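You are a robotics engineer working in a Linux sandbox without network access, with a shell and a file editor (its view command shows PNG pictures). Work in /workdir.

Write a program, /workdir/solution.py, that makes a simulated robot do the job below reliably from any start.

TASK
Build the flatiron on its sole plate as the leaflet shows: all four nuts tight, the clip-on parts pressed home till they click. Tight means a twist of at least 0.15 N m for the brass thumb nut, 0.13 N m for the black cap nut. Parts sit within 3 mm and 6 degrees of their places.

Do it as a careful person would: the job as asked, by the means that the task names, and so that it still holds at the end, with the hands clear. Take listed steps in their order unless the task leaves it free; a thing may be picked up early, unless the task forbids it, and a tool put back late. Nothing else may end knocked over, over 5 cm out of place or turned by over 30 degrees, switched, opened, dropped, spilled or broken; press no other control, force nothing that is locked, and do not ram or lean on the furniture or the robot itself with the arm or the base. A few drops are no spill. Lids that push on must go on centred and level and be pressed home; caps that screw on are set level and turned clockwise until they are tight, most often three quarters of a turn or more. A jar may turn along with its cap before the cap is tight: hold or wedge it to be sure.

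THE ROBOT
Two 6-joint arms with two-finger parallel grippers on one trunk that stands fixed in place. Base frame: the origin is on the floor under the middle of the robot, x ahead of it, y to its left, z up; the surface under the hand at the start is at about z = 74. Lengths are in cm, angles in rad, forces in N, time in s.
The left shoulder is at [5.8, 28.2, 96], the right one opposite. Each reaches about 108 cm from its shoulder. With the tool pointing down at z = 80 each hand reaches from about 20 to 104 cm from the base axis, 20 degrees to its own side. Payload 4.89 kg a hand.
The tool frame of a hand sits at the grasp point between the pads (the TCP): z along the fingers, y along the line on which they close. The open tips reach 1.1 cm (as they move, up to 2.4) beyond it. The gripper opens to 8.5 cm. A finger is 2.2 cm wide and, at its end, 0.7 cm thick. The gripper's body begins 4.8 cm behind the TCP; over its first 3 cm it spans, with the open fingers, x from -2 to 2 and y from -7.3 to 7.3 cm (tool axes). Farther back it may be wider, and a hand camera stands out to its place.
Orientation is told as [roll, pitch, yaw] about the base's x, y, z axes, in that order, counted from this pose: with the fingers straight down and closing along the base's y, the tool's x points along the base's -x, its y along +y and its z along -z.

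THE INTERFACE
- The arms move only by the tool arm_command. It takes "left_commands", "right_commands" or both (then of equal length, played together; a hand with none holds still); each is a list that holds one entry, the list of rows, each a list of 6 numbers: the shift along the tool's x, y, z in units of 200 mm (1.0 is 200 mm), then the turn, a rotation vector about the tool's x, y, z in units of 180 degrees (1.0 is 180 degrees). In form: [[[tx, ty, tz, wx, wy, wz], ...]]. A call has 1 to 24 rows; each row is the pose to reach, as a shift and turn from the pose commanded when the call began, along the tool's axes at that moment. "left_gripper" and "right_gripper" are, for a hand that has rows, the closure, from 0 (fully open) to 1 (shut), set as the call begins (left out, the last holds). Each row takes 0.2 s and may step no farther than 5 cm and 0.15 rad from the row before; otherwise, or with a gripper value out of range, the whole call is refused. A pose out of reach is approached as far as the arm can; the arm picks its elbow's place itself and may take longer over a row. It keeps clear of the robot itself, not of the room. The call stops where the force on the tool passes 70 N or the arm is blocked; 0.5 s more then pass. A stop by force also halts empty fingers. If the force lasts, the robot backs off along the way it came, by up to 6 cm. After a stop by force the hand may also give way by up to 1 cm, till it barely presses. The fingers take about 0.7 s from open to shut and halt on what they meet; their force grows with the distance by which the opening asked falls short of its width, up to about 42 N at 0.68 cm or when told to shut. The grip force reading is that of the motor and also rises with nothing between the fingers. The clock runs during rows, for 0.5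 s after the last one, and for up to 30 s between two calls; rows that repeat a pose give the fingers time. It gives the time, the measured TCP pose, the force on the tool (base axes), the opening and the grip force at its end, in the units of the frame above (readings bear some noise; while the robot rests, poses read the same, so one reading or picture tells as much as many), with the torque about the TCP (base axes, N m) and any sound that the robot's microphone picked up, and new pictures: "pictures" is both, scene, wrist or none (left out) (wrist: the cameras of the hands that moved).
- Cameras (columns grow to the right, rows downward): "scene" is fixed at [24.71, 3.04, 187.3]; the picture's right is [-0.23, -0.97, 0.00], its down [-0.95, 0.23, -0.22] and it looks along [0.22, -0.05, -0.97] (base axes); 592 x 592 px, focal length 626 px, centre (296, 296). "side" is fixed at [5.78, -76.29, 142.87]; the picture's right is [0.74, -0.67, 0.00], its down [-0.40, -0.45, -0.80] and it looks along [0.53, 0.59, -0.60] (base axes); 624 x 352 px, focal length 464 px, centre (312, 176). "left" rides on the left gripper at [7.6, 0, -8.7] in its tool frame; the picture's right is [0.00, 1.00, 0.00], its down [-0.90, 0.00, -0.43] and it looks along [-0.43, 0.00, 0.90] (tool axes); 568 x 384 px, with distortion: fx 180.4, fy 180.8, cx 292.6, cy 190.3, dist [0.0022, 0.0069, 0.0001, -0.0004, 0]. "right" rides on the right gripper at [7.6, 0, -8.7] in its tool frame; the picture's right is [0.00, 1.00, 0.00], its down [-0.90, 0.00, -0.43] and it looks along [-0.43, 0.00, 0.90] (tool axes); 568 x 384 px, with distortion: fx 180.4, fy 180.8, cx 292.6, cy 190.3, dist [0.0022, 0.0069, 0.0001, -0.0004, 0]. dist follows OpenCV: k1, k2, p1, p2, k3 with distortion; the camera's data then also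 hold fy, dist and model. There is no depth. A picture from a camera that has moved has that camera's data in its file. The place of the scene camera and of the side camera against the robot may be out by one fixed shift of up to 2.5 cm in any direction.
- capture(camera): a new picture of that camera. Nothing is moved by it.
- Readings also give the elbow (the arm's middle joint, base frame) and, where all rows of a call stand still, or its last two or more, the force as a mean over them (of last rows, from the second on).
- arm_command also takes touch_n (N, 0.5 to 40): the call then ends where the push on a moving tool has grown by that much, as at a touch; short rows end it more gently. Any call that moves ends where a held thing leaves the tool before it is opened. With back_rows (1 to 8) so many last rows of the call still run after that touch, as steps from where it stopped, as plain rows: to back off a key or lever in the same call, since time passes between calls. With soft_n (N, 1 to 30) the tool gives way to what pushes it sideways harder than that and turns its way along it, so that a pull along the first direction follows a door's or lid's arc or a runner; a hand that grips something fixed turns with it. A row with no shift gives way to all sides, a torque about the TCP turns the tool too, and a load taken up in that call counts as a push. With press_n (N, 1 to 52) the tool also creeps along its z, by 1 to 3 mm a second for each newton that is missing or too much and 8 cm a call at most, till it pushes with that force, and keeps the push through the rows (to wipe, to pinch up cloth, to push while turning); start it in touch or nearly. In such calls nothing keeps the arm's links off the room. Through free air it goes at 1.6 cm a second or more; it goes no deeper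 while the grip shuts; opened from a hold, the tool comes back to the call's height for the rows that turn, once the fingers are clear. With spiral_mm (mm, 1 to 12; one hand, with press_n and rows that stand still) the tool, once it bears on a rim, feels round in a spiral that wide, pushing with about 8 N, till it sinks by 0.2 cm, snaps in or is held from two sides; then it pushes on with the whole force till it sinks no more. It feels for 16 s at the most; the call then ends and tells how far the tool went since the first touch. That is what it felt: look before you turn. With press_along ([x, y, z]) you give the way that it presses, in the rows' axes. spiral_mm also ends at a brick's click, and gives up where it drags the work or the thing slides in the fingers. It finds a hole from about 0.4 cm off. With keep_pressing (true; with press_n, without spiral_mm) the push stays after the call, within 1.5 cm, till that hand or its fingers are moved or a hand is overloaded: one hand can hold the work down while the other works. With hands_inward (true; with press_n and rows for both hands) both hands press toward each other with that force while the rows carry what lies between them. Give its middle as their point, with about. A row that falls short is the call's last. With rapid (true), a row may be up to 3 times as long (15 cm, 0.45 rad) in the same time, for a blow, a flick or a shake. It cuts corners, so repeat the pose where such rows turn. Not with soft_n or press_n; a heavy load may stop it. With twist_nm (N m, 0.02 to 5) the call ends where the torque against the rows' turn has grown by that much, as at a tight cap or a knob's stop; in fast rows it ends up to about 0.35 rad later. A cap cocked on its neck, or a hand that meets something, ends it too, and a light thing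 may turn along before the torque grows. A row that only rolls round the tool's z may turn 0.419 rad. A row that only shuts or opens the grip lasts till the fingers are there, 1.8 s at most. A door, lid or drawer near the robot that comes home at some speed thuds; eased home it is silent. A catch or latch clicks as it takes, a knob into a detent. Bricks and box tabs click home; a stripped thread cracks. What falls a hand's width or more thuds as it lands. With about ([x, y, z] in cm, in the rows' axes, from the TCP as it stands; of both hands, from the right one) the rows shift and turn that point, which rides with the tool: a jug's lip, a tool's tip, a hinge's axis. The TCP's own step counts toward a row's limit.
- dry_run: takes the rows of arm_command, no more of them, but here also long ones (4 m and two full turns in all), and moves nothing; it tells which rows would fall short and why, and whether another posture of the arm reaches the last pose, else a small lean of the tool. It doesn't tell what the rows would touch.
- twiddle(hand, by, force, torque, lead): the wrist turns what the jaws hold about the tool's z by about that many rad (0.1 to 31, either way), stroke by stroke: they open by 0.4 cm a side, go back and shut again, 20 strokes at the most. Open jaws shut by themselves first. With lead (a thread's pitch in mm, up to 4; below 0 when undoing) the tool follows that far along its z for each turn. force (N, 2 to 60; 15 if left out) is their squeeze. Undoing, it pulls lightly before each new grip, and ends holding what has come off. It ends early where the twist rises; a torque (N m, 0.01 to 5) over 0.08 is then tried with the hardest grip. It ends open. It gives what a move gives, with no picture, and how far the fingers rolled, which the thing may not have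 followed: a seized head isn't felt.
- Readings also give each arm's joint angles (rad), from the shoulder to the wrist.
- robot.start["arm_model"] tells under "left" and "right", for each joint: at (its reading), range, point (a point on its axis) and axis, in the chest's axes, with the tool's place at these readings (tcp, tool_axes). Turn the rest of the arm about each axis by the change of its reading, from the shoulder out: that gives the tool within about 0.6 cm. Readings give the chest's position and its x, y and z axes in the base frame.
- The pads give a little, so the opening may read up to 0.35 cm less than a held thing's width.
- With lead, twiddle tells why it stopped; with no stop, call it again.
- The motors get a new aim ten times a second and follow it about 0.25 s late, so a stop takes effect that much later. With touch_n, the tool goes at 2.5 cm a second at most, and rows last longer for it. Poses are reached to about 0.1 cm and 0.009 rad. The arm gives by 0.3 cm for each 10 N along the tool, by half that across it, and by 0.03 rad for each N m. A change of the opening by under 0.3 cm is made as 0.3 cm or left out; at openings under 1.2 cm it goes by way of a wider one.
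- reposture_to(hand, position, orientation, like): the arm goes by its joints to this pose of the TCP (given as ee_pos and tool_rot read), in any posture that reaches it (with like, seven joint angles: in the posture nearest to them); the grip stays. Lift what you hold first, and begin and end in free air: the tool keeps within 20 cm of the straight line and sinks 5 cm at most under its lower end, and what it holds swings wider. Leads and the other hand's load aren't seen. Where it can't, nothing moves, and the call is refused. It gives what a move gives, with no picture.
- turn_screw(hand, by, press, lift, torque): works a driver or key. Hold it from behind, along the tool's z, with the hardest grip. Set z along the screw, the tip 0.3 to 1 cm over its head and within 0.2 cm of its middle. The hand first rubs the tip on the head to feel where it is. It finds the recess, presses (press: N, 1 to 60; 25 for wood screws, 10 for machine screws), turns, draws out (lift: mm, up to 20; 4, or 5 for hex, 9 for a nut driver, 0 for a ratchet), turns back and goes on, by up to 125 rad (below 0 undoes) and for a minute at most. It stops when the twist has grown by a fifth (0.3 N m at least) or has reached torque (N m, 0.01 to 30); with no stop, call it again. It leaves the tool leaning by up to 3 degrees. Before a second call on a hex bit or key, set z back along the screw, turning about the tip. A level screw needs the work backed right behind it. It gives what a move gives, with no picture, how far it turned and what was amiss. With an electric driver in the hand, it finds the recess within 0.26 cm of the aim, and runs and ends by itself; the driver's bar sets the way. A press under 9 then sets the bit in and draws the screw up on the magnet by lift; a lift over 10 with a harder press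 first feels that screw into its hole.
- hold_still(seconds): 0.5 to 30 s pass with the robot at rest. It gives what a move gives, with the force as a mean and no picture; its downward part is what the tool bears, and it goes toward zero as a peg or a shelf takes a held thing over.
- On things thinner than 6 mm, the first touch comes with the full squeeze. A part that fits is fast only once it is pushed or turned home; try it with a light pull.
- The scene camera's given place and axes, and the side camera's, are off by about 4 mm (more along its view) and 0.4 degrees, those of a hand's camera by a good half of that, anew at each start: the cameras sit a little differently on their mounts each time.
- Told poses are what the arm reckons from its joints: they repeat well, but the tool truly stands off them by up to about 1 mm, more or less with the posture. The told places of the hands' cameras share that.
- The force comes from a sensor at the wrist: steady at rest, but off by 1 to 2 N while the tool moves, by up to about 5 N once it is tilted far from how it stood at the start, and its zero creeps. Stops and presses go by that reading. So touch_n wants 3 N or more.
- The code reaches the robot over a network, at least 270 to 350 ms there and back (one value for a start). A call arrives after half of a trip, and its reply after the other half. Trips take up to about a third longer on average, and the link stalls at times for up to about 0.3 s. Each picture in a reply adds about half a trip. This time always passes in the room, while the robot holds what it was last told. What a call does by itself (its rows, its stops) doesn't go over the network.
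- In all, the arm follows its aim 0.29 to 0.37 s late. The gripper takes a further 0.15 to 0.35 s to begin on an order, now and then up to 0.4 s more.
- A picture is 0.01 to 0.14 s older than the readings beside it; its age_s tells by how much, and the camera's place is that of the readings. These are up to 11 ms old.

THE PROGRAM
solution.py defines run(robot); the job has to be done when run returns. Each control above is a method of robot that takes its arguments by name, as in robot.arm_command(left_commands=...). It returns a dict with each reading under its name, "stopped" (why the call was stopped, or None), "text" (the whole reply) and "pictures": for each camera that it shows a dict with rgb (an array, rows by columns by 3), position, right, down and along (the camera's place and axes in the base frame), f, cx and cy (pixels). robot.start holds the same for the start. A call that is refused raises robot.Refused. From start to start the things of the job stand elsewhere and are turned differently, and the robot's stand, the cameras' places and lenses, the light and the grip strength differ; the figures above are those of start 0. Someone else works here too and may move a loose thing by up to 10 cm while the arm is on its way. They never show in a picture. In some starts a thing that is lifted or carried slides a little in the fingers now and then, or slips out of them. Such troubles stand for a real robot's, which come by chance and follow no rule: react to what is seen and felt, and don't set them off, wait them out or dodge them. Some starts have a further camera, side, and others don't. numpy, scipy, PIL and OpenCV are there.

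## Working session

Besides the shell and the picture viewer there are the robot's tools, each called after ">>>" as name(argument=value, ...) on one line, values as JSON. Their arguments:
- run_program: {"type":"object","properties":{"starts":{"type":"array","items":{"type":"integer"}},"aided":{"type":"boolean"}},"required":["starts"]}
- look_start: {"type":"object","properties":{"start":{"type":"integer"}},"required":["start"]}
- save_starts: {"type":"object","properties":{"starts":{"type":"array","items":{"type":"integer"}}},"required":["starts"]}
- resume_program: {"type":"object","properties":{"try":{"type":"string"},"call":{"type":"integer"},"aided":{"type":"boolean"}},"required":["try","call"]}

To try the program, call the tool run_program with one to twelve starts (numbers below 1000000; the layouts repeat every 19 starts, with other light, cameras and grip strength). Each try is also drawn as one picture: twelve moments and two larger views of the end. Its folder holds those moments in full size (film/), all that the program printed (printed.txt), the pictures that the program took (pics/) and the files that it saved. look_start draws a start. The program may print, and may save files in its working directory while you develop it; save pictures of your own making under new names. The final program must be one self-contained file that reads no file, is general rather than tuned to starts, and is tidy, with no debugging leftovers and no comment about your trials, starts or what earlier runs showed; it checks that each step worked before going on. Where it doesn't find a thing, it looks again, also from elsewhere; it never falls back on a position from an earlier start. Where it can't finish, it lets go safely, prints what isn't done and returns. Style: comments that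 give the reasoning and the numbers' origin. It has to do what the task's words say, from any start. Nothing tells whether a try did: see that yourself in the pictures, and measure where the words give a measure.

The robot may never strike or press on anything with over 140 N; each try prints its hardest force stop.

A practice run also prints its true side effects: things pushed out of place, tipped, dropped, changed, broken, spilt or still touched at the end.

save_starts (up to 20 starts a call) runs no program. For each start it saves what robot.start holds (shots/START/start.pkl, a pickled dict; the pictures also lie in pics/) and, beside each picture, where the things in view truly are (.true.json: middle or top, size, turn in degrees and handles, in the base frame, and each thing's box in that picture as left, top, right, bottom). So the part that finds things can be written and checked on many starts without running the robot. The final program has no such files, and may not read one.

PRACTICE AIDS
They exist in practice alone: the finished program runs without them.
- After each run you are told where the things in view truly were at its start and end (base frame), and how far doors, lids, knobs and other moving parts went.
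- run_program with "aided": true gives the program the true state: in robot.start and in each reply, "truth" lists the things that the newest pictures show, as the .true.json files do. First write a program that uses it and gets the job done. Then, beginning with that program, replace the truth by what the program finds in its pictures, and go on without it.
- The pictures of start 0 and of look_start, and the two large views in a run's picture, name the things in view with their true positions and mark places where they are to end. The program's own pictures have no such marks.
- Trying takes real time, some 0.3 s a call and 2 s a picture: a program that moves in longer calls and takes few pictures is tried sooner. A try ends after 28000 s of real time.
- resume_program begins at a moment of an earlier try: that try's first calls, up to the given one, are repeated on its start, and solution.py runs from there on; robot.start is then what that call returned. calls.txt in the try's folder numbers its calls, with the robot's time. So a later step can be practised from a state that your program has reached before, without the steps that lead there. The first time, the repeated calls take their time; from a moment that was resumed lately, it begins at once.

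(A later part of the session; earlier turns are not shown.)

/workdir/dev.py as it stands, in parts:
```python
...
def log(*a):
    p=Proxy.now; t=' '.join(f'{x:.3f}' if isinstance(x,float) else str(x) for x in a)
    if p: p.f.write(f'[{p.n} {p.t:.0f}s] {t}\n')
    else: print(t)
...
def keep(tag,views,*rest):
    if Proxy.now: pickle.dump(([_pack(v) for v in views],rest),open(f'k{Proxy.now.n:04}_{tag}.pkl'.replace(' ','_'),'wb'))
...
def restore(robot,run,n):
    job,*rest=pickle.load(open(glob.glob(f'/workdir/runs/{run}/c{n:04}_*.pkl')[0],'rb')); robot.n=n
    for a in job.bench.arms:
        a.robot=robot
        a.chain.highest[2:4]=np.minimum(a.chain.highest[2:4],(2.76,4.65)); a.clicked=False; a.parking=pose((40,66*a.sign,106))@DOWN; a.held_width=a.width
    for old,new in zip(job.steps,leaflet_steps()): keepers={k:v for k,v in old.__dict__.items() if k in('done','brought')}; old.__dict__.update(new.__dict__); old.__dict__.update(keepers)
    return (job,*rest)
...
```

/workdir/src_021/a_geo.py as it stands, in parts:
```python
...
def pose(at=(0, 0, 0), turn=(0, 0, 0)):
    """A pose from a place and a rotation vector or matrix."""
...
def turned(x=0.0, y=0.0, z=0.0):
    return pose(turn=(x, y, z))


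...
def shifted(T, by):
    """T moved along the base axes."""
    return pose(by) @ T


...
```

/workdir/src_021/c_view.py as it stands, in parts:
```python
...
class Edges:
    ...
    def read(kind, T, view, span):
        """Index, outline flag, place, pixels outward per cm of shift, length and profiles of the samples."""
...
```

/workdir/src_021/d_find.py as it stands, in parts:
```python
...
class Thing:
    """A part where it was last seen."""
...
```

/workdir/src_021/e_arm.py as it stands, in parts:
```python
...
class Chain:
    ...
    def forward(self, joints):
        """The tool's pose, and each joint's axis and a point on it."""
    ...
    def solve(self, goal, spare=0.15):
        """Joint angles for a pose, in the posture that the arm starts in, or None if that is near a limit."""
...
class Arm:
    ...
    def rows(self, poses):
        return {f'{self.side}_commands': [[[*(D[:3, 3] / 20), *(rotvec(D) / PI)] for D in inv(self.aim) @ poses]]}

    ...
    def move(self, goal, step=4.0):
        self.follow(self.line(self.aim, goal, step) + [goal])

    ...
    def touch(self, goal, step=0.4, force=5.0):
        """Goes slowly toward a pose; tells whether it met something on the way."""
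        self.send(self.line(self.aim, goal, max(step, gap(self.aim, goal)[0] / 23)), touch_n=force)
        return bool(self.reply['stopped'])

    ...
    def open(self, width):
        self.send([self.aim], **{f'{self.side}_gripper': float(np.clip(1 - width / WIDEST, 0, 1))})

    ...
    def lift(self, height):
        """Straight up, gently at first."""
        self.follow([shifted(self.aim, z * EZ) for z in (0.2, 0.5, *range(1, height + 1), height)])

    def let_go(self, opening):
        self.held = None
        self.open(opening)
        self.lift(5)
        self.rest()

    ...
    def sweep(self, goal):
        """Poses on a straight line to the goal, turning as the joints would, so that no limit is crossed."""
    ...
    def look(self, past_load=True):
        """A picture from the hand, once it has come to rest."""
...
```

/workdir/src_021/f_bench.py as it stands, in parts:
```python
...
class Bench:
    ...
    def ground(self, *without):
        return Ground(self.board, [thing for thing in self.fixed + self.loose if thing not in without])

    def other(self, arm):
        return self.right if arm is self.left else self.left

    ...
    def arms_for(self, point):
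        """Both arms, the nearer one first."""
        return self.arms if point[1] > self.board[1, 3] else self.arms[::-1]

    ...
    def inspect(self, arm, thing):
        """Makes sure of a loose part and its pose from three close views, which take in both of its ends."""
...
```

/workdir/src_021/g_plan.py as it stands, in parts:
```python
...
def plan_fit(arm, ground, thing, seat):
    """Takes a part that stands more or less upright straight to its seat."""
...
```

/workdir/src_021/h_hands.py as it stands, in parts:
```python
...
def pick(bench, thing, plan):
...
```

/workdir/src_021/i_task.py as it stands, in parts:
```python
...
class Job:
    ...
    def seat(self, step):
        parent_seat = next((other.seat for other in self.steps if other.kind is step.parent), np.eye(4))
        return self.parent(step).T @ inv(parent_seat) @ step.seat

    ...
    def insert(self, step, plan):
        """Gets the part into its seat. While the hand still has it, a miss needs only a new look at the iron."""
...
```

```bash
cd /workdir; for s in 114 115 117 118 120 131; do echo "== $s"; awk '/hover cover/{f=1} f{print; n++} n>9{exit}' runs/021_start$s/log.txt | cut -c1-230; done; head -c 600 runs/021_start114/calls.txt; grep -h dry_run runs/017_start20/calls.txt | head -2 | cut -c1-300; cat runs/017_start20/printed.txt | head -20 | cut -c1-400
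```

```text
== 114
[446 1237s] hover cover 0.639 [ 0.028 -0.     0.   ]
      [447 1240s] arm_command {'touch_n': 5.0} -> [69.84, -36.99, 78.44] w=8.52 F=[-0.3, 0.6, 0.2] M=[-0.09, -0.02, 0.0] 
      [448 1242s] arm_command {'right_gripper': 0.20588235294117652} -> [69.84, -36.99, 78.48] w=7.76 F=[-0.3, 0.5, 1.4] M=[-0.07, 0.02, -0.01] 
[450 1246s] held cover -0.061 0.056 shift [ 0.083 -0.001  0.082] turn [ 0.001 -0.002  0.002]
[450 1246s] TROUBLE in hand the cover sits askew in the fingers
[461 1267s] held cover -0.038 0.083 shift [0.153 0.004 0.408] turn [0.007 0.003 0.005]
[461 1267s] TROUBLE in hand the cover sits askew in the fingers
[472 1287s] held cover 0.005 0.079 shift [ 0.13  -0.002  0.4  ] turn [0.001 0.002 0.003]
[472 1287s] TROUBLE the cover sits askew in the fingers
[473 1288s] resync [-0.09 -0.03 -0.13] 0.004
== 115
[436 1182s] hover cover 0.543 [ 0.032 -0.016 -0.   ]
      [437 1185s] arm_command {'touch_n': 5.0} -> [69.78, -26.65, 78.46] w=8.53 F=[-0.8, -0.9, -0.2] M=[0.14, -0.11, 0.01] 
      [438 1187s] arm_command {'right_gripper': 0.20588235294117652} -> [69.77, -26.66, 78.49] w=7.79 F=[-1.5, -0.6, 1.2] M=[0.05, -0.15, 0.01] 
[440 1191s] held cover 0.263 0.514 shift [-0.032  0.031  0.168] turn [ 0.007 -0.166  0.003]
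[445 1206s] parent sole plate 0.903 [57.516 -2.837 75.598] [ 0.016 -0.044 -0.019] -1.572
[447 1210s] held cover 0.491 0.666 shift [-0.015 -0.004  0.009] turn [-0.023  0.025 -0.007]
      [451 1219s] arm_command {'touch_n': 5.0} -> [57.49, -4.7, 79.43] w=7.77 F=[-1.1, 2.2, 2.0] M=[0.15, -0.05, 0.03] 
[451 1219s] lowered [-0.057  0.019  0.017]
      [452 1221s] arm_command {'right_gripper': 0.0} -> [57.49, -4.7, 79.42] w=8.53 F=[-0.6, -0.9, -0.4] M=[0.14, -0.08, 0.02] 
[458 1231s] PLACED cover 0.602 0.620 [ 0.012 -0.011  0.   ] 0.000 other [ 0.013  0.009 -0.014]
== 117
[412 1156s] hover cover 0.737 [-0.004 -0.03   0.   ]
      [413 1159s] arm_command {'touch_n': 5.0} -> [85.58, -43.69, 78.43] w=8.51 F=[-0.5, 0.4, -0.4] M=[-0.05, -0.09, 0.02] 
      [414 1161s] arm_command {'right_gripper': 0.20588235294117652} -> [85.58, -43.69, 78.48] w=7.76 F=[-1.0, 0.3, 0.5] M=[0.0, -0.1, 0.0] 
[416 1164s] held cover 0.474 0.552 shift [-0.024 -0.012 -0.009] turn [-0.009  0.     0.   ]
[420 1173s] resync [ 0.044 -0.078 -0.121] 0.011
[420 1173s] parent sole plate 0.753 [ 72.555 -12.786  75.575] [ 0.082  0.037 -0.071] -1.575
[422 1176s] held cover 0.537 0.578 shift [ 0.005 -0.003  0.007] turn [-0.002 -0.003  0.   ]
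      [426 1186s] arm_command {'touch_n': 5.0} -> [72.58, -14.86, 79.17] w=7.76 F=[-0.5, 0.3, 2.1] M=[-0.04, -0.15, 0.01] 
[426 1186s] lowered [ 0.024  0.053 -0.039]
      [427 1188s] arm_command {'right_gripper': 0.0} -> [72.6, -14.86, 79.07] w=8.51 F=[-0.3, 0.1, -0.2] M=[-0.01, -0.06, 0.01] 
== 118
[437 1260s] hover cover 0.416 [-0.048  0.084 -0.   ]
      [438 1264s] arm_command {'touch_n': 5.0} -> [79.97, -47.09, 78.44] w=8.51 F=[-0.1, 0.4, 0.7] M=[-0.04, -0.02, 0.01] 
      [439 1265s] arm_command {'right_gripper': 0.20588235294117652} -> [79.96, -47.13, 78.68] w=7.73 F=[-1.7, 0.2, 4.2] M=[-0.11, -0.14, -0.02] 
[441 1270s] held cover -0.110 0.108 shift [-0.112  0.008  0.125] turn [ 0.003  0.195 -0.009]
[441 1270s] TROUBLE in hand the cover sits askew in the fingers
[448 1283s] resync [-0.13 -0.08 -0.06] 0.003
[452 1291s] held cover -0.108 0.050 shift [0.161 0.007 0.134] turn [-0.002 -0.11  -0.   ]
[452 1291s] TROUBLE in hand the cover sits askew in the fingers
[463 1314s] held cover -0.073 0.141 shift [0.175 0.009 0.399] turn [-0.004 -0.104  0.001]
[463 1314s] TROUBLE the cover sits askew in the fingers
== 120
[401 1136s] hover cover 0.449 [ 0.025  0.01  -0.   ]
      [402 1138s] arm_command {'touch_n': 5.0} -> [78.16, -36.08, 78.34] w=8.52 F=[-0.2, -0.2, 0.9] M=[0.02, 0.0, -0.01] 
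      [403 1140s] arm_command {'right_gripper': 0.20588235294117652} -> [78.17, -36.08, 78.39] w=7.85 F=[-0.4, -0.2, 1.6] M=[-0.04, -0.08, -0.01] 
[405 1144s] held cover 0.281 0.519 shift [-0.004 -0.003  0.173] turn [-0.    -0.129  0.004]
[409 1154s] parent sole plate 0.961 [67.465 -2.848 75.513] [-0.013 -0.037 -0.002] -1.574
[411 1157s] held cover 0.541 0.524 shift [0.136 0.005 0.174] turn [-0.008 -0.034 -0.005]
      [415 1167s] arm_command {'touch_n': 5.0} -> [67.49, -4.49, 80.11] w=7.85 F=[-0.9, -0.6, -1.1] M=[0.05, -0.09, 0.0] stopped in row 23 (right hand): the force on the tool changed by as much as was asked; the commanded pose now
[415 1167s] lowered [ 0.045 -0.042  0.676]
      [416 1171s] arm_command {'press_n': 11, 'press_along': [np.float64(-0.16129234122838748), np.float64(0.011842595845575662), np.float64(0.9868356162931615)]} -> [67.54, -4.46, 79.32] w=7.8 F=[-1.9, -1.6, 10.0] M=[0.1, 0.47, 0
[418 1173s] held cover 0.195 0.601 shift [ 0.091 -0.005 -0.341] turn [-0.012  0.024 -0.003]
== 131
[416 1181s] hover cover 0.688 [-0.014 -0.024 -0.   ]
      [417 1184s] arm_command {'touch_n': 5.0} -> [85.69, -39.2, 78.18] w=8.5 F=[0.9, 0.1, 0.0] M=[0.01, 0.13, -0.01] 
      [418 1186s] arm_command {'right_gripper': 0.20588235294117652} -> [85.7, -39.2, 78.22] w=7.8 F=[0.6, 0.0, 1.3] M=[0.0, 0.11, 0.0] 
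[420 1190s] held cover 0.274 0.490 shift [-0.043  0.014  0.003] turn [ 0.004  0.004 -0.003]
[424 1199s] parent sole plate 0.769 [67.562 -2.624 75.613] [ 0.037  0.043 -0.001] -1.577
[426 1202s] held cover 0.554 0.626 shift [-0.003 -0.001  0.016] turn [-0.006 -0.002 -0.001]
      [430 1212s] arm_command {'touch_n': 5.0} -> [67.63, -4.62, 79.21] w=7.8 F=[0.7, 0.1, 2.8] M=[0.05, 0.19, 0.0] 
[430 1212s] lowered [ 0.094 -0.019 -0.047]
      [431 1213s] arm_command {'right_gripper': 0.0} -> [67.61, -4.62, 79.11] w=8.5 F=[0.1, -0.3, 0.0] M=[0.05, 0.02, -0.01] 
[433 1217s] resync [ 0.034 -0.031 -0.196] 0.005
1 1.1 s arm_command
2 2.3 s arm_command
3 4.5 s arm_command
4 5.7 s arm_command
5 6.9 s arm_command
6 9.1 s arm_command
7 10.7 s arm_command
8 11.9 s arm_command
9 14.3 s arm_command
10 15.6 s arm_command
11 17.9 s arm_command
12 19.1 s arm_command
13 21.5 s arm_command
14 22.7 s arm_command
15 26.3 s arm_command
16 28.1 s arm_command
17 29.3 s arm_command
18 31.1 s arm_command
19 32.3 s arm_command
20 34.3 s arm_command
21 35.5 s arm_command
22 38.3 s arm_command
23 40.4 s arm_command
24 42.6 s arm_command
25 45.2 s arm_command
26 46.4 s arm_command
27 48.2 s arm_command
28 49.4 s arm_command253 772.0 s dry_run
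254 772.3 s dry_run
crash
```

```bash
cd /workdir; cat > solution.py <<'EOF'
import sys; sys.path.insert(0,'/workdir')
from dev import *
import dev
def cover(robot,k):
    job,=restore(robot,f'021_start{k}',int(sorted(glob.glob(f'/workdir/runs/021_start{k}/c*_surveyed.pkl'))[0].split('/c')[-1][:4]))
    b=job.bench
    for a in b.arms: a.read(robot.start); a.aim=a.tool
    thing=[t for t in b.loose if t.kind is COVER][0]
    arm=b.arms_for(thing.centre)[0]
    def tr(tag):
        c=[x for x in (arm.reply.get('truth') or []) if 'cover' in x['name']]
        log('   ',tag,'w',arm.width,'grip',arm.reply[arm.side+'_grip_force'],'tool',arm.tool[:3,3],'F',arm.force,[(x.get('centre'),x.get('size')) for x in c[:1]])
    for x,tips,width,cmd in ((2,2.3,7.95,7.45),(2,2.3,7.95,0),(3,1.3,7.85,6.65),(3,1.3,7.85,7.3),(1.5,2.5,8.05,7.5),(2,2.3,7.95,6.75)):
      try:
        log('VARIANT',x,tips,width,cmd)
        g=COVER.grips[0]; g.middle=np.array([x,0,2.9]); g.tips=tips; g.width=width
        def close_on(self,w):
            self.open(cmd); self.held_width=0; return True
        Arm.close_on=close_on
        thing.score=.4
        b.inspect(arm,thing)
        plan=plan_fit(arm,b.ground(thing),thing,job.seat(job.steps[8])) 
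        if not plan: log('no plan'); continue
        pick(b,thing,plan); v=arm.look(past_load=False); tr('lifted'); keep('held_cover',[v],Thing(COVER,arm.tool@arm.held.T),arm.tool@arm.held.T)
        T=arm.aim
        arm.move(shifted(T,(0,0,8))); arm.move(shifted(T,(-6,6,8))); arm.move(T)
        v=arm.look(past_load=False); tr('moved'); keep('held_cover',[v],Thing(COVER,arm.tool@arm.held.T),arm.tool@arm.held.T)
        arm.touch(shifted(plan.pick.tool,0.3*EZ),.3); tr('down')
        b.loose.append(thing); arm.let_go(8.5)
      except Trouble as e:
        log('TROUBLE',e); arm.held=None; arm.open(8.5); arm.lift(6)
        if thing not in b.loose: b.loose.append(thing)
def dry(robot,k):
    b=Bench(robot); rng=np.random.default_rng(k); arm=b.arms[k%2]; o=b.other(arm)
    o.move(o.parking); arm.move(pose((55,20*arm.sign,110))@DOWN); out=[]
    while len(out)<260:
        lean=rng.choice([0,rng.uniform(0,1.15),rng.uniform(0,1.15)]); a=rng.uniform(-PI,PI)
        T=pose((rng.uniform(22,48),rng.uniform(-40,50)*arm.sign,rng.choice([rng.uniform(77,84),rng.uniform(84,104)])),lean*np.array([np.cos(a),np.sin(a),0]))@turned(z=rng.uniform(-PI,PI))@DOWN
        q=arm.chain.solve(T,.03)
        if q is None: continue
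        P=arm.chain.forward(q)[2]
        if P[3:,0].min()>30 and rng.random()>.1: continue
        path=arm.sweep(T); path=path[::-1][::len(path)//20+1][::-1]
        try: r=robot._r.dry_run(**arm.rows(np.array(path)))
        except robot.Refused as e: out.append((arm.side,path,q,'REFUSED '+str(e))); continue
        out.append((arm.side,path,q,r['text']))
    pickle.dump((out,robot.start['arm_model'],robot.start['chest position'],o.reply[o.side+'_joint angles']),open('dry.pkl','wb'))
@guarded
def run(robot):
    k=int(os.getcwd().split('start')[-1])
    (cover if k>100 else dry)(robot,k)
EOF
python -c "import ast;ast.parse(open('solution.py').read())"; ls runs/021_start{114,118,115,120,131}/c*surveyed.pkl | head -12
```

```text
runs/021_start114/c0068_surveyed.pkl
runs/021_start114/c0405_surveyed.pkl
runs/021_start114/c0515_surveyed.pkl
runs/021_start114/c0584_surveyed.pkl
runs/021_start115/c0068_surveyed.pkl
runs/021_start115/c0399_surveyed.pkl
runs/021_start115/c0503_surveyed.pkl
runs/021_start115/c0640_surveyed.pkl
runs/021_start118/c0068_surveyed.pkl
runs/021_start120/c0068_surveyed.pkl
runs/021_start131/c0068_surveyed.pkl
runs/021_start131/c0728_surveyed.pkl
```

>>> run_program(starts=[114,118,115,120,131,0,1,2,3,4,5], aided=true)

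```text
start 114: the program ran to its end; ended at 235 s after 124 calls; force stops 0; side effects: none; picture: runs/022_start114/film.png
truly, at the start (base frame, cm): heating element middle [45.0, 26.3, 76.0], turned -90.0 degrees; insulating plate middle [55.5, 26.3, 76.0], turned -90.0 degrees; pressure plate middle [65.7, 34.9, 76.0], turned 166.0 degrees; steel cover middle [69.3, -37.6, 76.6], turned 49.0 degrees; handle deck middle [53.8, -32.4, 76.1], turned -90.0 degrees; brass thumb nut middle [39.2, -7.3, 75.4], turned 138.0 degrees; brass thumb nut middle [44.9, 11.7, 75.4], turned 41.0 degrees; thermal fuse middle [45.5, -0.5, 76.1], turned -90.0 degrees; terminal block middle [50.1, -4.5, 75.4], turned 25.0 degrees; thermostat middle [40.9, 15.8, 75.8], turned -178.0 degrees; black cap nut middle [71.4, 20.1, 75.7], turned -3.0 degrees; black cap nut middle [63.1, 8.4, 75.7], turned -90.0 degrees; heat dial middle [68.1, 13.0, 75.5], turned 52.0 degrees; iron handle middle [43.8, -38.5, 76.3], turned 145.0 degrees; heel rest middle [73.5, -19.1, 75.5], turned 0.0 degrees; cord guard middle [71.0, -1.6, 75.6], turned 85.0 degrees
truly, at the end (base frame, cm): heating element middle [45.0, 26.3, 76.0], turned -90.0 degrees; insulating plate middle [55.5, 26.3, 76.0], turned -90.0 degrees; pressure plate middle [65.7, 34.9, 76.0], turned 166.0 degrees; steel cover middle [67.5, -39.5, 76.6], turned 47.0 degrees; handle deck middle [53.8, -32.4, 76.1], turned -90.0 degrees; brass thumb nut middle [39.2, -7.3, 75.4], turned 138.0 degrees; brass thumb nut middle [44.9, 11.7, 75.4], turned 41.0 degrees; thermal fuse middle [45.5, -0.5, 76.1], turned -90.0 degrees; terminal block middle [50.1, -4.5, 75.4], turned 26.0 degrees; thermostat middle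 [40.9, 15.8, 75.8], turned -178.0 degrees; black cap nut middle [71.4, 20.1, 75.7], turned -3.0 degrees; black cap nut middle [63.1, 8.4, 75.7], turned -90.0 degrees; heat dial middle [68.1, 13.0, 75.5], turned 52.0 degrees; iron handle middle [43.8, -38.5, 76.3], turned 145.0 degrees; heel rest middle [73.5, -19.1, 75.5], turned 0.0 degrees; cord guard middle [71.0, -1.6, 75.6], turned 85.0 degrees

start 118: the program ran to its end; ended at 106 s after 57 calls; force stops 0; side effects: none; picture: runs/022_start118/film.png
truly, at the start (base frame, cm): heating element middle [55.0, 16.3, 76.0], turned -90.0 degrees; insulating plate middle [65.5, 16.3, 76.0], turned -90.0 degrees; pressure plate middle [79.4, 12.3, 76.4], turned 143.0 degrees; steel cover middle [80.6, -46.9, 76.6], turned -160.0 degrees; handle deck middle [63.8, -42.4, 76.1], turned -90.0 degrees; brass thumb nut middle [51.6, -5.1, 75.4], turned -5.0 degrees; brass thumb nut middle [49.4, -31.4, 75.4], turned -96.0 degrees; thermal fuse middle [55.5, -10.5, 76.1], turned -90.0 degrees; terminal block middle [50.2, -39.6, 75.4], turned -120.0 degrees; thermostat middle [78.9, -21.0, 75.8], turned 39.0 degrees; black cap nut middle [82.3, 2.0, 75.7], turned -26.0 degrees; black cap nut middle [50.5, -19.3, 75.7], turned 125.0 degrees; heat dial middle [71.4, -28.2, 75.5], turned -98.0 degrees; iron handle middle [60.7, -37.1, 77.3], turned -94.0 degrees; heel rest middle [78.1, -34.0, 75.6], turned -78.0 degrees; cord guard middle [55.4, -5.8, 75.6], turned -96.0 degrees
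truly, at the end (base frame, cm): heating element middle [55.0, 16.3, 76.0], turned -90.0 degrees; insulating plate middle [65.5, 16.3, 76.0], turned -90.0 degrees; pressure plate middle [79.4, 12.3, 76.4], turned 143.0 degrees; steel cover middle [70.9, -50.1, 76.6], turned -155.0 degrees; handle deck middle [63.8, -42.4, 76.1], turned -90.0 degrees; brass thumb nut middle [51.6, -5.1, 75.4], turned -5.0 degrees; brass thumb nut middle [49.4, -31.4, 75.4], turned -96.0 degrees; thermal fuse middle [55.5, -10.5, 76.1], turned -90.0 degrees; terminal block middle [50.2, -39.6, 75.4], turned -122.0 degrees; thermostat middle [78.9, -21.0, 75.8], turned 39.0 degrees; black cap nut middle [82.3, 2.0, 75.7], turned -26.0 degrees; black cap nut middle [50.5, -19.3, 75.7], turned 125.0 degrees; heat dial middle [71.4, -28.2, 75.5], turned -98.0 degrees; iron handle middle [60.7, -37.1, 77.3], turned -94.0 degrees; heel rest middle [78.1, -34.0, 75.6], turned -79.0 degrees; cord guard middle [55.4, -5.8, 75.6], turned -96.0 degrees

start 115: the program ran to its end; ended at 238 s after 127 calls; force stops 0; side effects: none; picture: runs/022_start115/film.png
truly, at the start (base frame, cm): heating element middle [45.0, 26.3, 76.0], turned -90.0 degrees; insulating plate middle [55.5, 26.3, 76.0], turned -90.0 degrees; pressure plate middle [57.3, 15.3, 75.5], turned 54.0 degrees; steel cover middle [69.8, -27.4, 76.6], turned 92.0 degrees; handle deck middle [53.8, -32.4, 76.1], turned -90.0 degrees; brass thumb nut middle [48.3, -0.3, 75.4], turned 177.0 degrees; brass thumb nut middle [41.5, -4.0, 75.4], turned -115.0 degrees; thermal fuse middle [45.5, -0.5, 76.1], turned -90.0 degrees; terminal block middle [41.0, 10.9, 75.4], turned 161.0 degrees; thermostat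 middle [46.8, -16.4, 75.8], turned 177.0 degrees; black cap nut middle [70.0, 18.2, 75.7], turned 108.0 degrees; black cap nut middle [65.4, -10.4, 75.7], turned 93.0 degrees; heat dial middle [47.6, -7.0, 75.5], turned -17.0 degrees; iron handle middle [38.3, -34.4, 76.3], turned 87.0 degrees; heel rest middle [71.5, -11.1, 75.6], turned 169.0 degrees; cord guard middle [53.1, -16.8, 75.6], turned -77.0 degrees
truly, at the end (base frame, cm): heating element middle [45.0, 26.3, 76.0], turned -90.0 degrees; insulating plate middle [55.5, 26.3, 76.0], turned -90.0 degrees; pressure plate middle [57.3, 15.3, 75.5], turned 54.0 degrees; steel cover middle [69.8, -28.2, 76.6], turned 92.0 degrees; handle deck middle [53.8, -32.4, 76.1], turned -90.0 degrees; brass thumb nut middle [48.3, -0.3, 75.4], turned 177.0 degrees; brass thumb nut middle [41.5, -4.0, 75.4], turned -115.0 degrees; thermal fuse middle [45.5, -0.5, 76.1], turned -90.0 degrees; terminal block middle [41.0, 10.9, 75.4], turned 156.0 degrees; thermostat middle [46.8, -16.4, 75.8], turned 177.0 degrees; black cap nut middle [70.0, 18.2, 75.7], turned 108.0 degrees; black cap nut middle [65.4, -10.4, 75.7], turned 93.0 degrees; heat dial middle [47.6, -7.0, 75.5], turned -16.0 degrees; iron handle middle [38.3, -34.4, 76.3], turned 87.0 degrees; heel rest middle [71.5, -11.1, 75.6], turned 169.0 degrees; cord guard middle [53.3, -16.8, 75.6], turned -6.0 degrees

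start 120: the program ran to its end; ended at 237 s after 127 calls; force stops 0; side effects: none; picture: runs/022_start120/film.png
truly, at the start (base frame, cm): heating element middle [55.0, 26.3, 76.0], turned -90.0 degrees; insulating plate middle [65.5, 26.3, 76.0], turned -90.0 degrees; pressure plate middle [80.2, 33.3, 76.4], turned 35.0 degrees; steel cover middle [78.9, -36.1, 76.6], turned -180.0 degrees; handle deck middle [63.8, -32.4, 76.1], turned -90.0 degrees; brass thumb nut middle [68.5, 16.1, 75.4], turned 162.0 degrees; brass thumb nut middle [77.0, 15.5, 75.4], turned -101.0 degrees; thermal fuse middle [55.5, -0.5, 76.1], turned -90.0 degrees; terminal block middle [59.1, 8.5, 75.4], turned 17.0 degrees; thermostat middle [48.7, -22.5, 75.3], turned 121.0 degrees; black cap nut middle [78.5, 20.5, 75.7], turned -118.0 degrees; black cap nut middle [69.0, -17.1, 75.7], turned 41.0 degrees; heat dial middle [48.6, 0.8, 75.4], turned -158.0 degrees; iron handle middle [53.1, -39.7, 76.3], turned -176.0 degrees; heel rest middle [80.3, -0.1, 75.6], turned 140.0 degrees; cord guard middle [64.5, 13.5, 75.6], turned 100.0 degrees
truly, at the end (base frame, cm): heating element middle [55.0, 26.3, 76.0], turned -90.0 degrees; insulating plate middle [65.5, 26.3, 76.0], turned -90.0 degrees; pressure plate middle [80.2, 33.3, 76.4], turned 35.0 degrees; steel cover middle [79.0, -36.3, 76.6], turned -180.0 degrees; handle deck middle [63.8, -32.4, 76.1], turned -90.0 degrees; brass thumb nut middle [68.5, 16.1, 75.4], turned 162.0 degrees; brass thumb nut middle [77.0, 15.5, 75.4], turned -101.0 degrees; thermal fuse middle [55.5, -0.5, 76.1], turned -90.0 degrees; terminal block middle [59.1, 8.5, 75.4], turned 17.0 degrees; thermostat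 middle [48.7, -22.5, 75.3], turned 121.0 degrees; black cap nut middle [78.5, 20.5, 75.7], turned -118.0 degrees; black cap nut middle [69.0, -17.1, 75.7], turned 41.0 degrees; heat dial middle [48.6, 0.8, 75.4], turned -158.0 degrees; iron handle middle [53.1, -39.7, 76.3], turned -176.0 degrees; heel rest middle [80.3, -0.1, 75.6], turned 140.0 degrees; cord guard middle [64.5, 13.5, 75.6], turned 100.0 degrees

start 131: the program ran to its end; ended at 240 s after 127 calls; force stops 0; side effects: none; picture: runs/022_start131/film.png
truly, at the start (base frame, cm): heating element middle [55.0, 26.3, 76.0], turned -90.0 degrees; insulating plate middle [65.5, 26.3, 76.0], turned -90.0 degrees; pressure plate middle [75.5, 26.8, 76.0], turned 40.0 degrees; steel cover middle [84.9, -38.6, 76.4], turned -54.0 degrees; handle deck middle [63.8, -32.4, 76.1], turned -90.0 degrees; brass thumb nut middle [76.2, 14.4, 75.4], turned -178.0 degrees; brass thumb nut middle [55.6, -5.9, 75.4], turned -50.0 degrees; thermal fuse middle [55.5, -0.5, 76.1], turned -90.0 degrees; terminal block middle [58.4, -20.6, 75.4], turned 19.0 degrees; thermostat middle [64.0, -16.7, 75.8], turned -94.0 degrees; black cap nut middle [70.9, 36.8, 75.7], turned -58.0 degrees; black cap nut middle [77.6, 8.4, 75.7], turned 83.0 degrees; heat dial middle [63.4, 11.6, 75.5], turned 162.0 degrees; iron handle middle [54.5, -31.7, 78.5], turned -90.0 degrees; heel rest middle [77.9, -3.3, 75.6], turned -171.0 degrees; cord guard middle [58.7, -25.3, 75.6], turned 26.0 degrees
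truly, at the end (base frame, cm): heating element middle [55.0, 26.3, 76.0], turned -90.0 degrees; insulating plate middle [65.5, 26.3, 76.0], turned -90.0 degrees; pressure plate middle [75.5, 26.8, 76.0], turned 40.0 degrees; steel cover middle [84.7, -38.5, 76.5], turned -54.0 degrees; handle deck middle [63.8, -32.4, 76.1], turned -90.0 degrees; brass thumb nut middle [76.2, 14.4, 75.4], turned -178.0 degrees; brass thumb nut middle [55.6, -5.9, 75.4], turned -50.0 degrees; thermal fuse middle [55.5, -0.5, 76.1], turned -90.0 degrees; terminal block middle [58.4, -20.6, 75.4], turned 19.0 degrees; thermostat middle [64.0, -16.7, 75.8], turned -94.0 degrees; black cap nut middle [70.9, 36.8, 75.7], turned -58.0 degrees; black cap nut middle [77.6, 8.4, 75.7], turned 83.0 degrees; heat dial middle [63.4, 11.6, 75.5], turned 162.0 degrees; iron handle middle [54.5, -31.7, 78.5], turned -90.0 degrees; heel rest middle [77.9, -3.3, 75.6], turned -170.0 degrees; cord guard middle [58.5, -25.1, 75.6], turned 97.0 degrees

start 0: the program ran to its end; ended at 88 s after 262 calls; force stops 0; side effects: none; picture: runs/022_start0/film.png
truly, at the start (base frame, cm): heating element middle [45.0, 26.3, 76.0], turned -90.0 degrees; insulating plate middle [55.5, 26.3, 76.0], turned -90.0 degrees; pressure plate middle [65.7, 34.9, 76.0], turned 166.0 degrees; steel cover middle [69.3, -37.6, 76.6], turned 49.0 degrees; handle deck middle [53.8, -32.4, 76.1], turned -90.0 degrees; brass thumb nut middle [39.2, -7.3, 75.4], turned 138.0 degrees; brass thumb nut middle [44.9, 11.7, 75.4], turned 41.0 degrees; thermal fuse middle [45.5, -0.5, 76.1], turned -90.0 degrees; terminal block middle [50.1, -4.5, 75.4], turned 25.0 degrees; thermostat middle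 [40.9, 15.8, 75.8], turned -178.0 degrees; black cap nut middle [71.4, 20.1, 75.7], turned -3.0 degrees; black cap nut middle [63.1, 8.4, 75.7], turned -90.0 degrees; heat dial middle [68.1, 13.0, 75.5], turned 52.0 degrees; iron handle middle [43.8, -38.5, 76.3], turned 145.0 degrees; heel rest middle [73.5, -19.1, 75.5], turned 0.0 degrees; cord guard middle [71.0, -1.6, 75.6], turned 85.0 degrees
truly, at the end (base frame, cm): heating element middle [45.0, 26.3, 76.0], turned -90.0 degrees; insulating plate middle [55.5, 26.3, 76.0], turned -90.0 degrees; pressure plate middle [65.7, 34.9, 76.0], turned 166.0 degrees; steel cover middle [69.3, -37.6, 76.6], turned 49.0 degrees; handle deck middle [53.8, -32.4, 76.1], turned -90.0 degrees; brass thumb nut middle [39.2, -7.3, 75.4], turned 138.0 degrees; brass thumb nut middle [44.9, 11.7, 75.4], turned 41.0 degrees; thermal fuse middle [45.5, -0.5, 76.1], turned -90.0 degrees; terminal block middle [50.1, -4.5, 75.4], turned 25.0 degrees; thermostat middle [40.9, 15.8, 75.8], turned -178.0 degrees; black cap nut middle [71.4, 20.1, 75.7], turned -3.0 degrees; black cap nut middle [63.1, 8.4, 75.7], turned -90.0 degrees; heat dial middle [68.1, 13.0, 75.5], turned 52.0 degrees; iron handle middle [43.8, -38.5, 76.3], turned 145.0 degrees; heel rest middle [73.5, -19.1, 75.5], turned 0.0 degrees; cord guard middle [71.0, -1.6, 75.6], turned 85.0 degrees

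start 1: the program ran to its end; ended at 104 s after 262 calls; force stops 0; side effects: none; picture: runs/022_start1/film.png
truly, at the start (base frame, cm): heating element middle [45.0, 26.3, 76.0], turned -90.0 degrees; insulating plate middle [55.5, 26.3, 76.0], turned -90.0 degrees; pressure plate middle [57.3, 15.3, 75.5], turned 54.0 degrees; steel cover middle [69.8, -27.4, 76.6], turned 92.0 degrees; handle deck middle [53.8, -32.4, 76.1], turned -90.0 degrees; brass thumb nut middle [48.3, -0.3, 75.4], turned 177.0 degrees; brass thumb nut middle [41.5, -4.0, 75.4], turned -115.0 degrees; thermal fuse middle [45.5, -0.5, 76.1], turned -90.0 degrees; terminal block middle [41.0, 10.9, 75.4], turned 161.0 degrees; thermostat middle [46.8, -16.3, 75.8], turned 177.0 degrees; black cap nut middle [70.0, 18.2, 75.7], turned 108.0 degrees; black cap nut middle [65.4, -10.4, 75.7], turned 93.0 degrees; heat dial middle [47.6, -7.0, 75.5], turned -16.0 degrees; iron handle middle [38.4, -34.4, 76.3], turned 87.0 degrees; heel rest middle [71.5, -11.1, 75.6], turned 169.0 degrees; cord guard middle [53.1, -16.8, 75.6], turned -77.0 degrees
truly, at the end (base frame, cm): heating element middle [45.0, 26.3, 76.0], turned -90.0 degrees; insulating plate middle [55.5, 26.3, 76.0], turned -90.0 degrees; pressure plate middle [57.3, 15.3, 75.5], turned 54.0 degrees; steel cover middle [69.8, -27.4, 76.6], turned 92.0 degrees; handle deck middle [53.8, -32.4, 76.1], turned -90.0 degrees; brass thumb nut middle [48.3, -0.3, 75.4], turned 177.0 degrees; brass thumb nut middle [41.5, -4.0, 75.4], turned -115.0 degrees; thermal fuse middle [45.5, -0.5, 76.1], turned -90.0 degrees; terminal block middle [41.0, 10.9, 75.4], turned 161.0 degrees; thermostat middle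 [46.8, -16.3, 75.8], turned 177.0 degrees; black cap nut middle [70.0, 18.2, 75.7], turned 108.0 degrees; black cap nut middle [65.4, -10.4, 75.7], turned 93.0 degrees; heat dial middle [47.6, -7.0, 75.5], turned -16.0 degrees; iron handle middle [38.4, -34.4, 76.3], turned 87.0 degrees; heel rest middle [71.5, -11.1, 75.6], turned 169.0 degrees; cord guard middle [53.1, -16.8, 75.6], turned -77.0 degrees

start 2: the program ran to its end; ended at 93 s after 262 calls; force stops 0; side effects: none; picture: runs/022_start2/film.png
truly, at the start (base frame, cm): heating element middle [40.0, 16.3, 76.0], turned -90.0 degrees; insulating plate middle [50.5, 16.3, 76.0], turned -90.0 degrees; pressure plate middle [37.2, 7.0, 75.9], turned -54.0 degrees; steel cover middle [60.8, -42.9, 76.6], turned -90.0 degrees; handle deck middle [48.8, -42.4, 76.1], turned -90.0 degrees; brass thumb nut middle [32.6, -24.1, 75.0], turned 97.0 degrees; brass thumb nut middle [57.4, 7.3, 75.4], turned 31.0 degrees; thermal fuse middle [40.5, -10.5, 76.1], turned -90.0 degrees; terminal block middle [50.9, -26.9, 75.4], turned 169.0 degrees; thermostat middle [60.9, -14.4, 75.8], turned -158.0 degrees; black cap nut middle [37.5, -4.4, 75.7], turned 40.0 degrees; black cap nut middle [60.6, -1.8, 75.7], turned -179.0 degrees; heat dial middle [58.1, 16.9, 75.5], turned -113.0 degrees; iron handle middle [39.5, -36.1, 76.3], turned 98.0 degrees; heel rest middle [63.4, -30.1, 75.6], turned -93.0 degrees; cord guard middle [31.9, -39.9, 74.7], turned 42.0 degrees
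truly, at the end (base frame, cm): heating element middle [40.0, 16.3, 76.0], turned -90.0 degrees; insulating plate middle [50.5, 16.3, 76.0], turned -90.0 degrees; pressure plate middle [37.2, 7.0, 75.9], turned -54.0 degrees; steel cover middle [60.8, -42.9, 76.6], turned -90.0 degrees; handle deck middle [48.8, -42.4, 76.1], turned -90.0 degrees; brass thumb nut middle [32.6, -24.1, 75.0], turned 97.0 degrees; brass thumb nut middle [57.4, 7.3, 75.4], turned 31.0 degrees; thermal fuse middle [40.5, -10.5, 76.1], turned -90.0 degrees; terminal block middle [50.9, -26.9, 75.4], turned 169.0 degrees; thermostat middle [60.9, -14.4, 75.8], turned -158.0 degrees; black cap nut middle [37.5, -4.4, 75.7], turned 40.0 degrees; black cap nut middle [60.6, -1.8, 75.7], turned -179.0 degrees; heat dial middle [58.1, 16.9, 75.5], turned -113.0 degrees; iron handle middle [39.5, -36.1, 76.3], turned 98.0 degrees; heel rest middle [63.4, -30.1, 75.6], turned -93.0 degrees; cord guard middle [31.9, -39.9, 74.7], turned 42.0 degrees

start 3: the program ran to its end; ended at 92 s after 262 calls; force stops 0; side effects: none; picture: runs/022_start3/film.png
truly, at the start (base frame, cm): heating element middle [60.0, 16.3, 76.0], turned -90.0 degrees; insulating plate middle [70.5, 16.3, 76.0], turned -90.0 degrees; pressure plate middle [83.1, 21.5, 76.4], turned -143.0 degrees; steel cover middle [85.3, -42.8, 76.6], turned -70.0 degrees; handle deck middle [68.8, -42.4, 76.1], turned -90.0 degrees; brass thumb nut middle [54.8, -13.8, 75.4], turned 24.0 degrees; brass thumb nut middle [56.6, -5.6, 75.4], turned 178.0 degrees; thermal fuse middle [60.5, -10.5, 76.1], turned -90.0 degrees; terminal block middle [62.4, -47.8, 75.4], turned 23.0 degrees; thermostat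 middle [67.6, 4.6, 75.8], turned -64.0 degrees; black cap nut middle [75.8, 3.1, 75.7], turned 128.0 degrees; black cap nut middle [68.0, -28.8, 75.7], turned -178.0 degrees; heat dial middle [88.4, -4.2, 75.4], turned 156.0 degrees; iron handle middle [54.1, -43.6, 76.3], turned -83.0 degrees; heel rest middle [72.5, -0.1, 75.6], turned 92.0 degrees; cord guard middle [62.6, -21.4, 75.6], turned -179.0 degrees
truly, at the end (base frame, cm): heating element middle [60.0, 16.3, 76.0], turned -90.0 degrees; insulating plate middle [70.5, 16.3, 76.0], turned -90.0 degrees; pressure plate middle [83.1, 21.5, 76.4], turned -143.0 degrees; steel cover middle [85.3, -42.8, 76.6], turned -70.0 degrees; handle deck middle [68.8, -42.4, 76.1], turned -90.0 degrees; brass thumb nut middle [54.8, -13.8, 75.4], turned 24.0 degrees; brass thumb nut middle [56.6, -5.6, 75.4], turned 178.0 degrees; thermal fuse middle [60.5, -10.5, 76.1], turned -90.0 degrees; terminal block middle [62.4, -47.8, 75.4], turned 23.0 degrees; thermostat middle [67.6, 4.6, 75.8], turned -64.0 degrees; black cap nut middle [75.8, 3.1, 75.7], turned 128.0 degrees; black cap nut middle [68.0, -28.8, 75.7], turned -178.0 degrees; heat dial middle [88.4, -4.2, 75.4], turned 156.0 degrees; iron handle middle [54.1, -43.6, 76.3], turned -83.0 degrees; heel rest middle [72.5, -0.1, 75.6], turned 92.0 degrees; cord guard middle [62.6, -21.4, 75.6], turned -179.0 degrees

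start 4: the program ran to its end; ended at 110 s after 262 calls; force stops 0; side effects: none; picture: runs/022_start4/film.png
truly, at the start (base frame, cm): heating element middle [55.0, 16.3, 76.0], turned -90.0 degrees; insulating plate middle [65.5, 16.3, 76.0], turned -90.0 degrees; pressure plate middle [79.4, 12.3, 76.4], turned 143.0 degrees; steel cover middle [80.6, -46.9, 76.6], turned -160.0 degrees; handle deck middle [63.8, -42.4, 76.1], turned -90.0 degrees; brass thumb nut middle [51.6, -5.1, 75.4], turned -5.0 degrees; brass thumb nut middle [49.4, -31.4, 75.4], turned -96.0 degrees; thermal fuse middle [55.5, -10.5, 76.1], turned -90.0 degrees; terminal block middle [50.2, -39.6, 75.4], turned -120.0 degrees; thermostat middle [78.9, -21.0, 75.8], turned 39.0 degrees; black cap nut middle [82.3, 2.0, 75.7], turned -26.0 degrees; black cap nut middle [50.5, -19.3, 75.7], turned 125.0 degrees; heat dial middle [71.4, -28.2, 75.5], turned -98.0 degrees; iron handle middle [60.8, -37.0, 77.3], turned -94.0 degrees; heel rest middle [78.1, -34.0, 75.6], turned -78.0 degrees; cord guard middle [55.4, -5.8, 75.6], turned -96.0 degrees
truly, at the end (base frame, cm): heating element middle [55.0, 16.3, 76.0], turned -90.0 degrees; insulating plate middle [65.5, 16.3, 76.0], turned -90.0 degrees; pressure plate middle [79.4, 12.3, 76.4], turned 143.0 degrees; steel cover middle [80.6, -46.9, 76.6], turned -160.0 degrees; handle deck middle [63.8, -42.4, 76.1], turned -90.0 degrees; brass thumb nut middle [51.6, -5.1, 75.4], turned -5.0 degrees; brass thumb nut middle [49.4, -31.4, 75.4], turned -96.0 degrees; thermal fuse middle [55.5, -10.5, 76.1], turned -90.0 degrees; terminal block middle [50.2, -39.6, 75.4], turned -120.0 degrees; thermostat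 middle [78.9, -21.0, 75.8], turned 39.0 degrees; black cap nut middle [82.3, 2.0, 75.7], turned -26.0 degrees; black cap nut middle [50.5, -19.3, 75.7], turned 125.0 degrees; heat dial middle [71.4, -28.2, 75.5], turned -98.0 degrees; iron handle middle [60.8, -37.0, 77.3], turned -94.0 degrees; heel rest middle [78.1, -34.0, 75.6], turned -78.0 degrees; cord guard middle [55.4, -5.8, 75.6], turned -96.0 degrees

start 5: the program ran to its end; ended at 96 s after 262 calls; force stops 0; side effects: none; picture: runs/022_start5/film.png
truly, at the start (base frame, cm): heating element middle [50.0, 26.3, 76.0], turned -90.0 degrees; insulating plate middle [60.5, 26.3, 76.0], turned -90.0 degrees; pressure plate middle [75.4, 15.5, 75.5], turned 136.0 degrees; steel cover middle [76.8, -36.3, 76.6], turned -28.0 degrees; handle deck middle [58.8, -32.4, 76.1], turned -90.0 degrees; brass thumb nut middle [45.8, -15.8, 75.4], turned 29.0 degrees; brass thumb nut middle [64.1, 11.3, 75.4], turned 38.0 degrees; thermal fuse middle [50.5, -0.5, 76.1], turned -90.0 degrees; terminal block middle [43.2, -24.9, 75.2], turned -180.0 degrees; thermostat middle [50.4, 11.1, 75.8], turned 70.0 degrees; black cap nut middle [58.4, 37.5, 75.7], turned 142.0 degrees; black cap nut middle [56.1, 16.4, 75.7], turned -87.0 degrees; heat dial middle [43.6, 5.7, 75.4], turned -120.0 degrees; iron handle middle [48.0, -39.4, 76.3], turned -94.0 degrees; heel rest middle [66.7, -17.9, 75.6], turned -96.0 degrees; cord guard middle [75.1, 4.5, 75.6], turned 173.0 degrees
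truly, at the end (base frame, cm): heating element middle [50.0, 26.3, 76.0], turned -90.0 degrees; insulating plate middle [60.5, 26.3, 76.0], turned -90.0 degrees; pressure plate middle [75.4, 15.5, 75.5], turned 136.0 degrees; steel cover middle [76.8, -36.3, 76.6], turned -28.0 degrees; handle deck middle [58.8, -32.4, 76.1], turned -90.0 degrees; brass thumb nut middle [45.8, -15.8, 75.4], turned 29.0 degrees; brass thumb nut middle [64.1, 11.3, 75.4], turned 38.0 degrees; thermal fuse middle [50.5, -0.5, 76.1], turned -90.0 degrees; terminal block middle [43.2, -24.9, 75.2], turned -180.0 degrees; thermostat middle [50.4, 11.1, 75.8], turned 70.0 degrees; black cap nut middle [58.4, 37.5, 75.7], turned 142.0 degrees; black cap nut middle [56.1, 16.4, 75.7], turned -87.0 degrees; heat dial middle [43.6, 5.7, 75.4], turned -120.0 degrees; iron handle middle [48.0, -39.4, 76.3], turned -94.0 degrees; heel rest middle [66.7, -17.9, 75.6], turned -96.0 degrees; cord guard middle [75.1, 4.5, 75.6], turned 173.0 degrees
```

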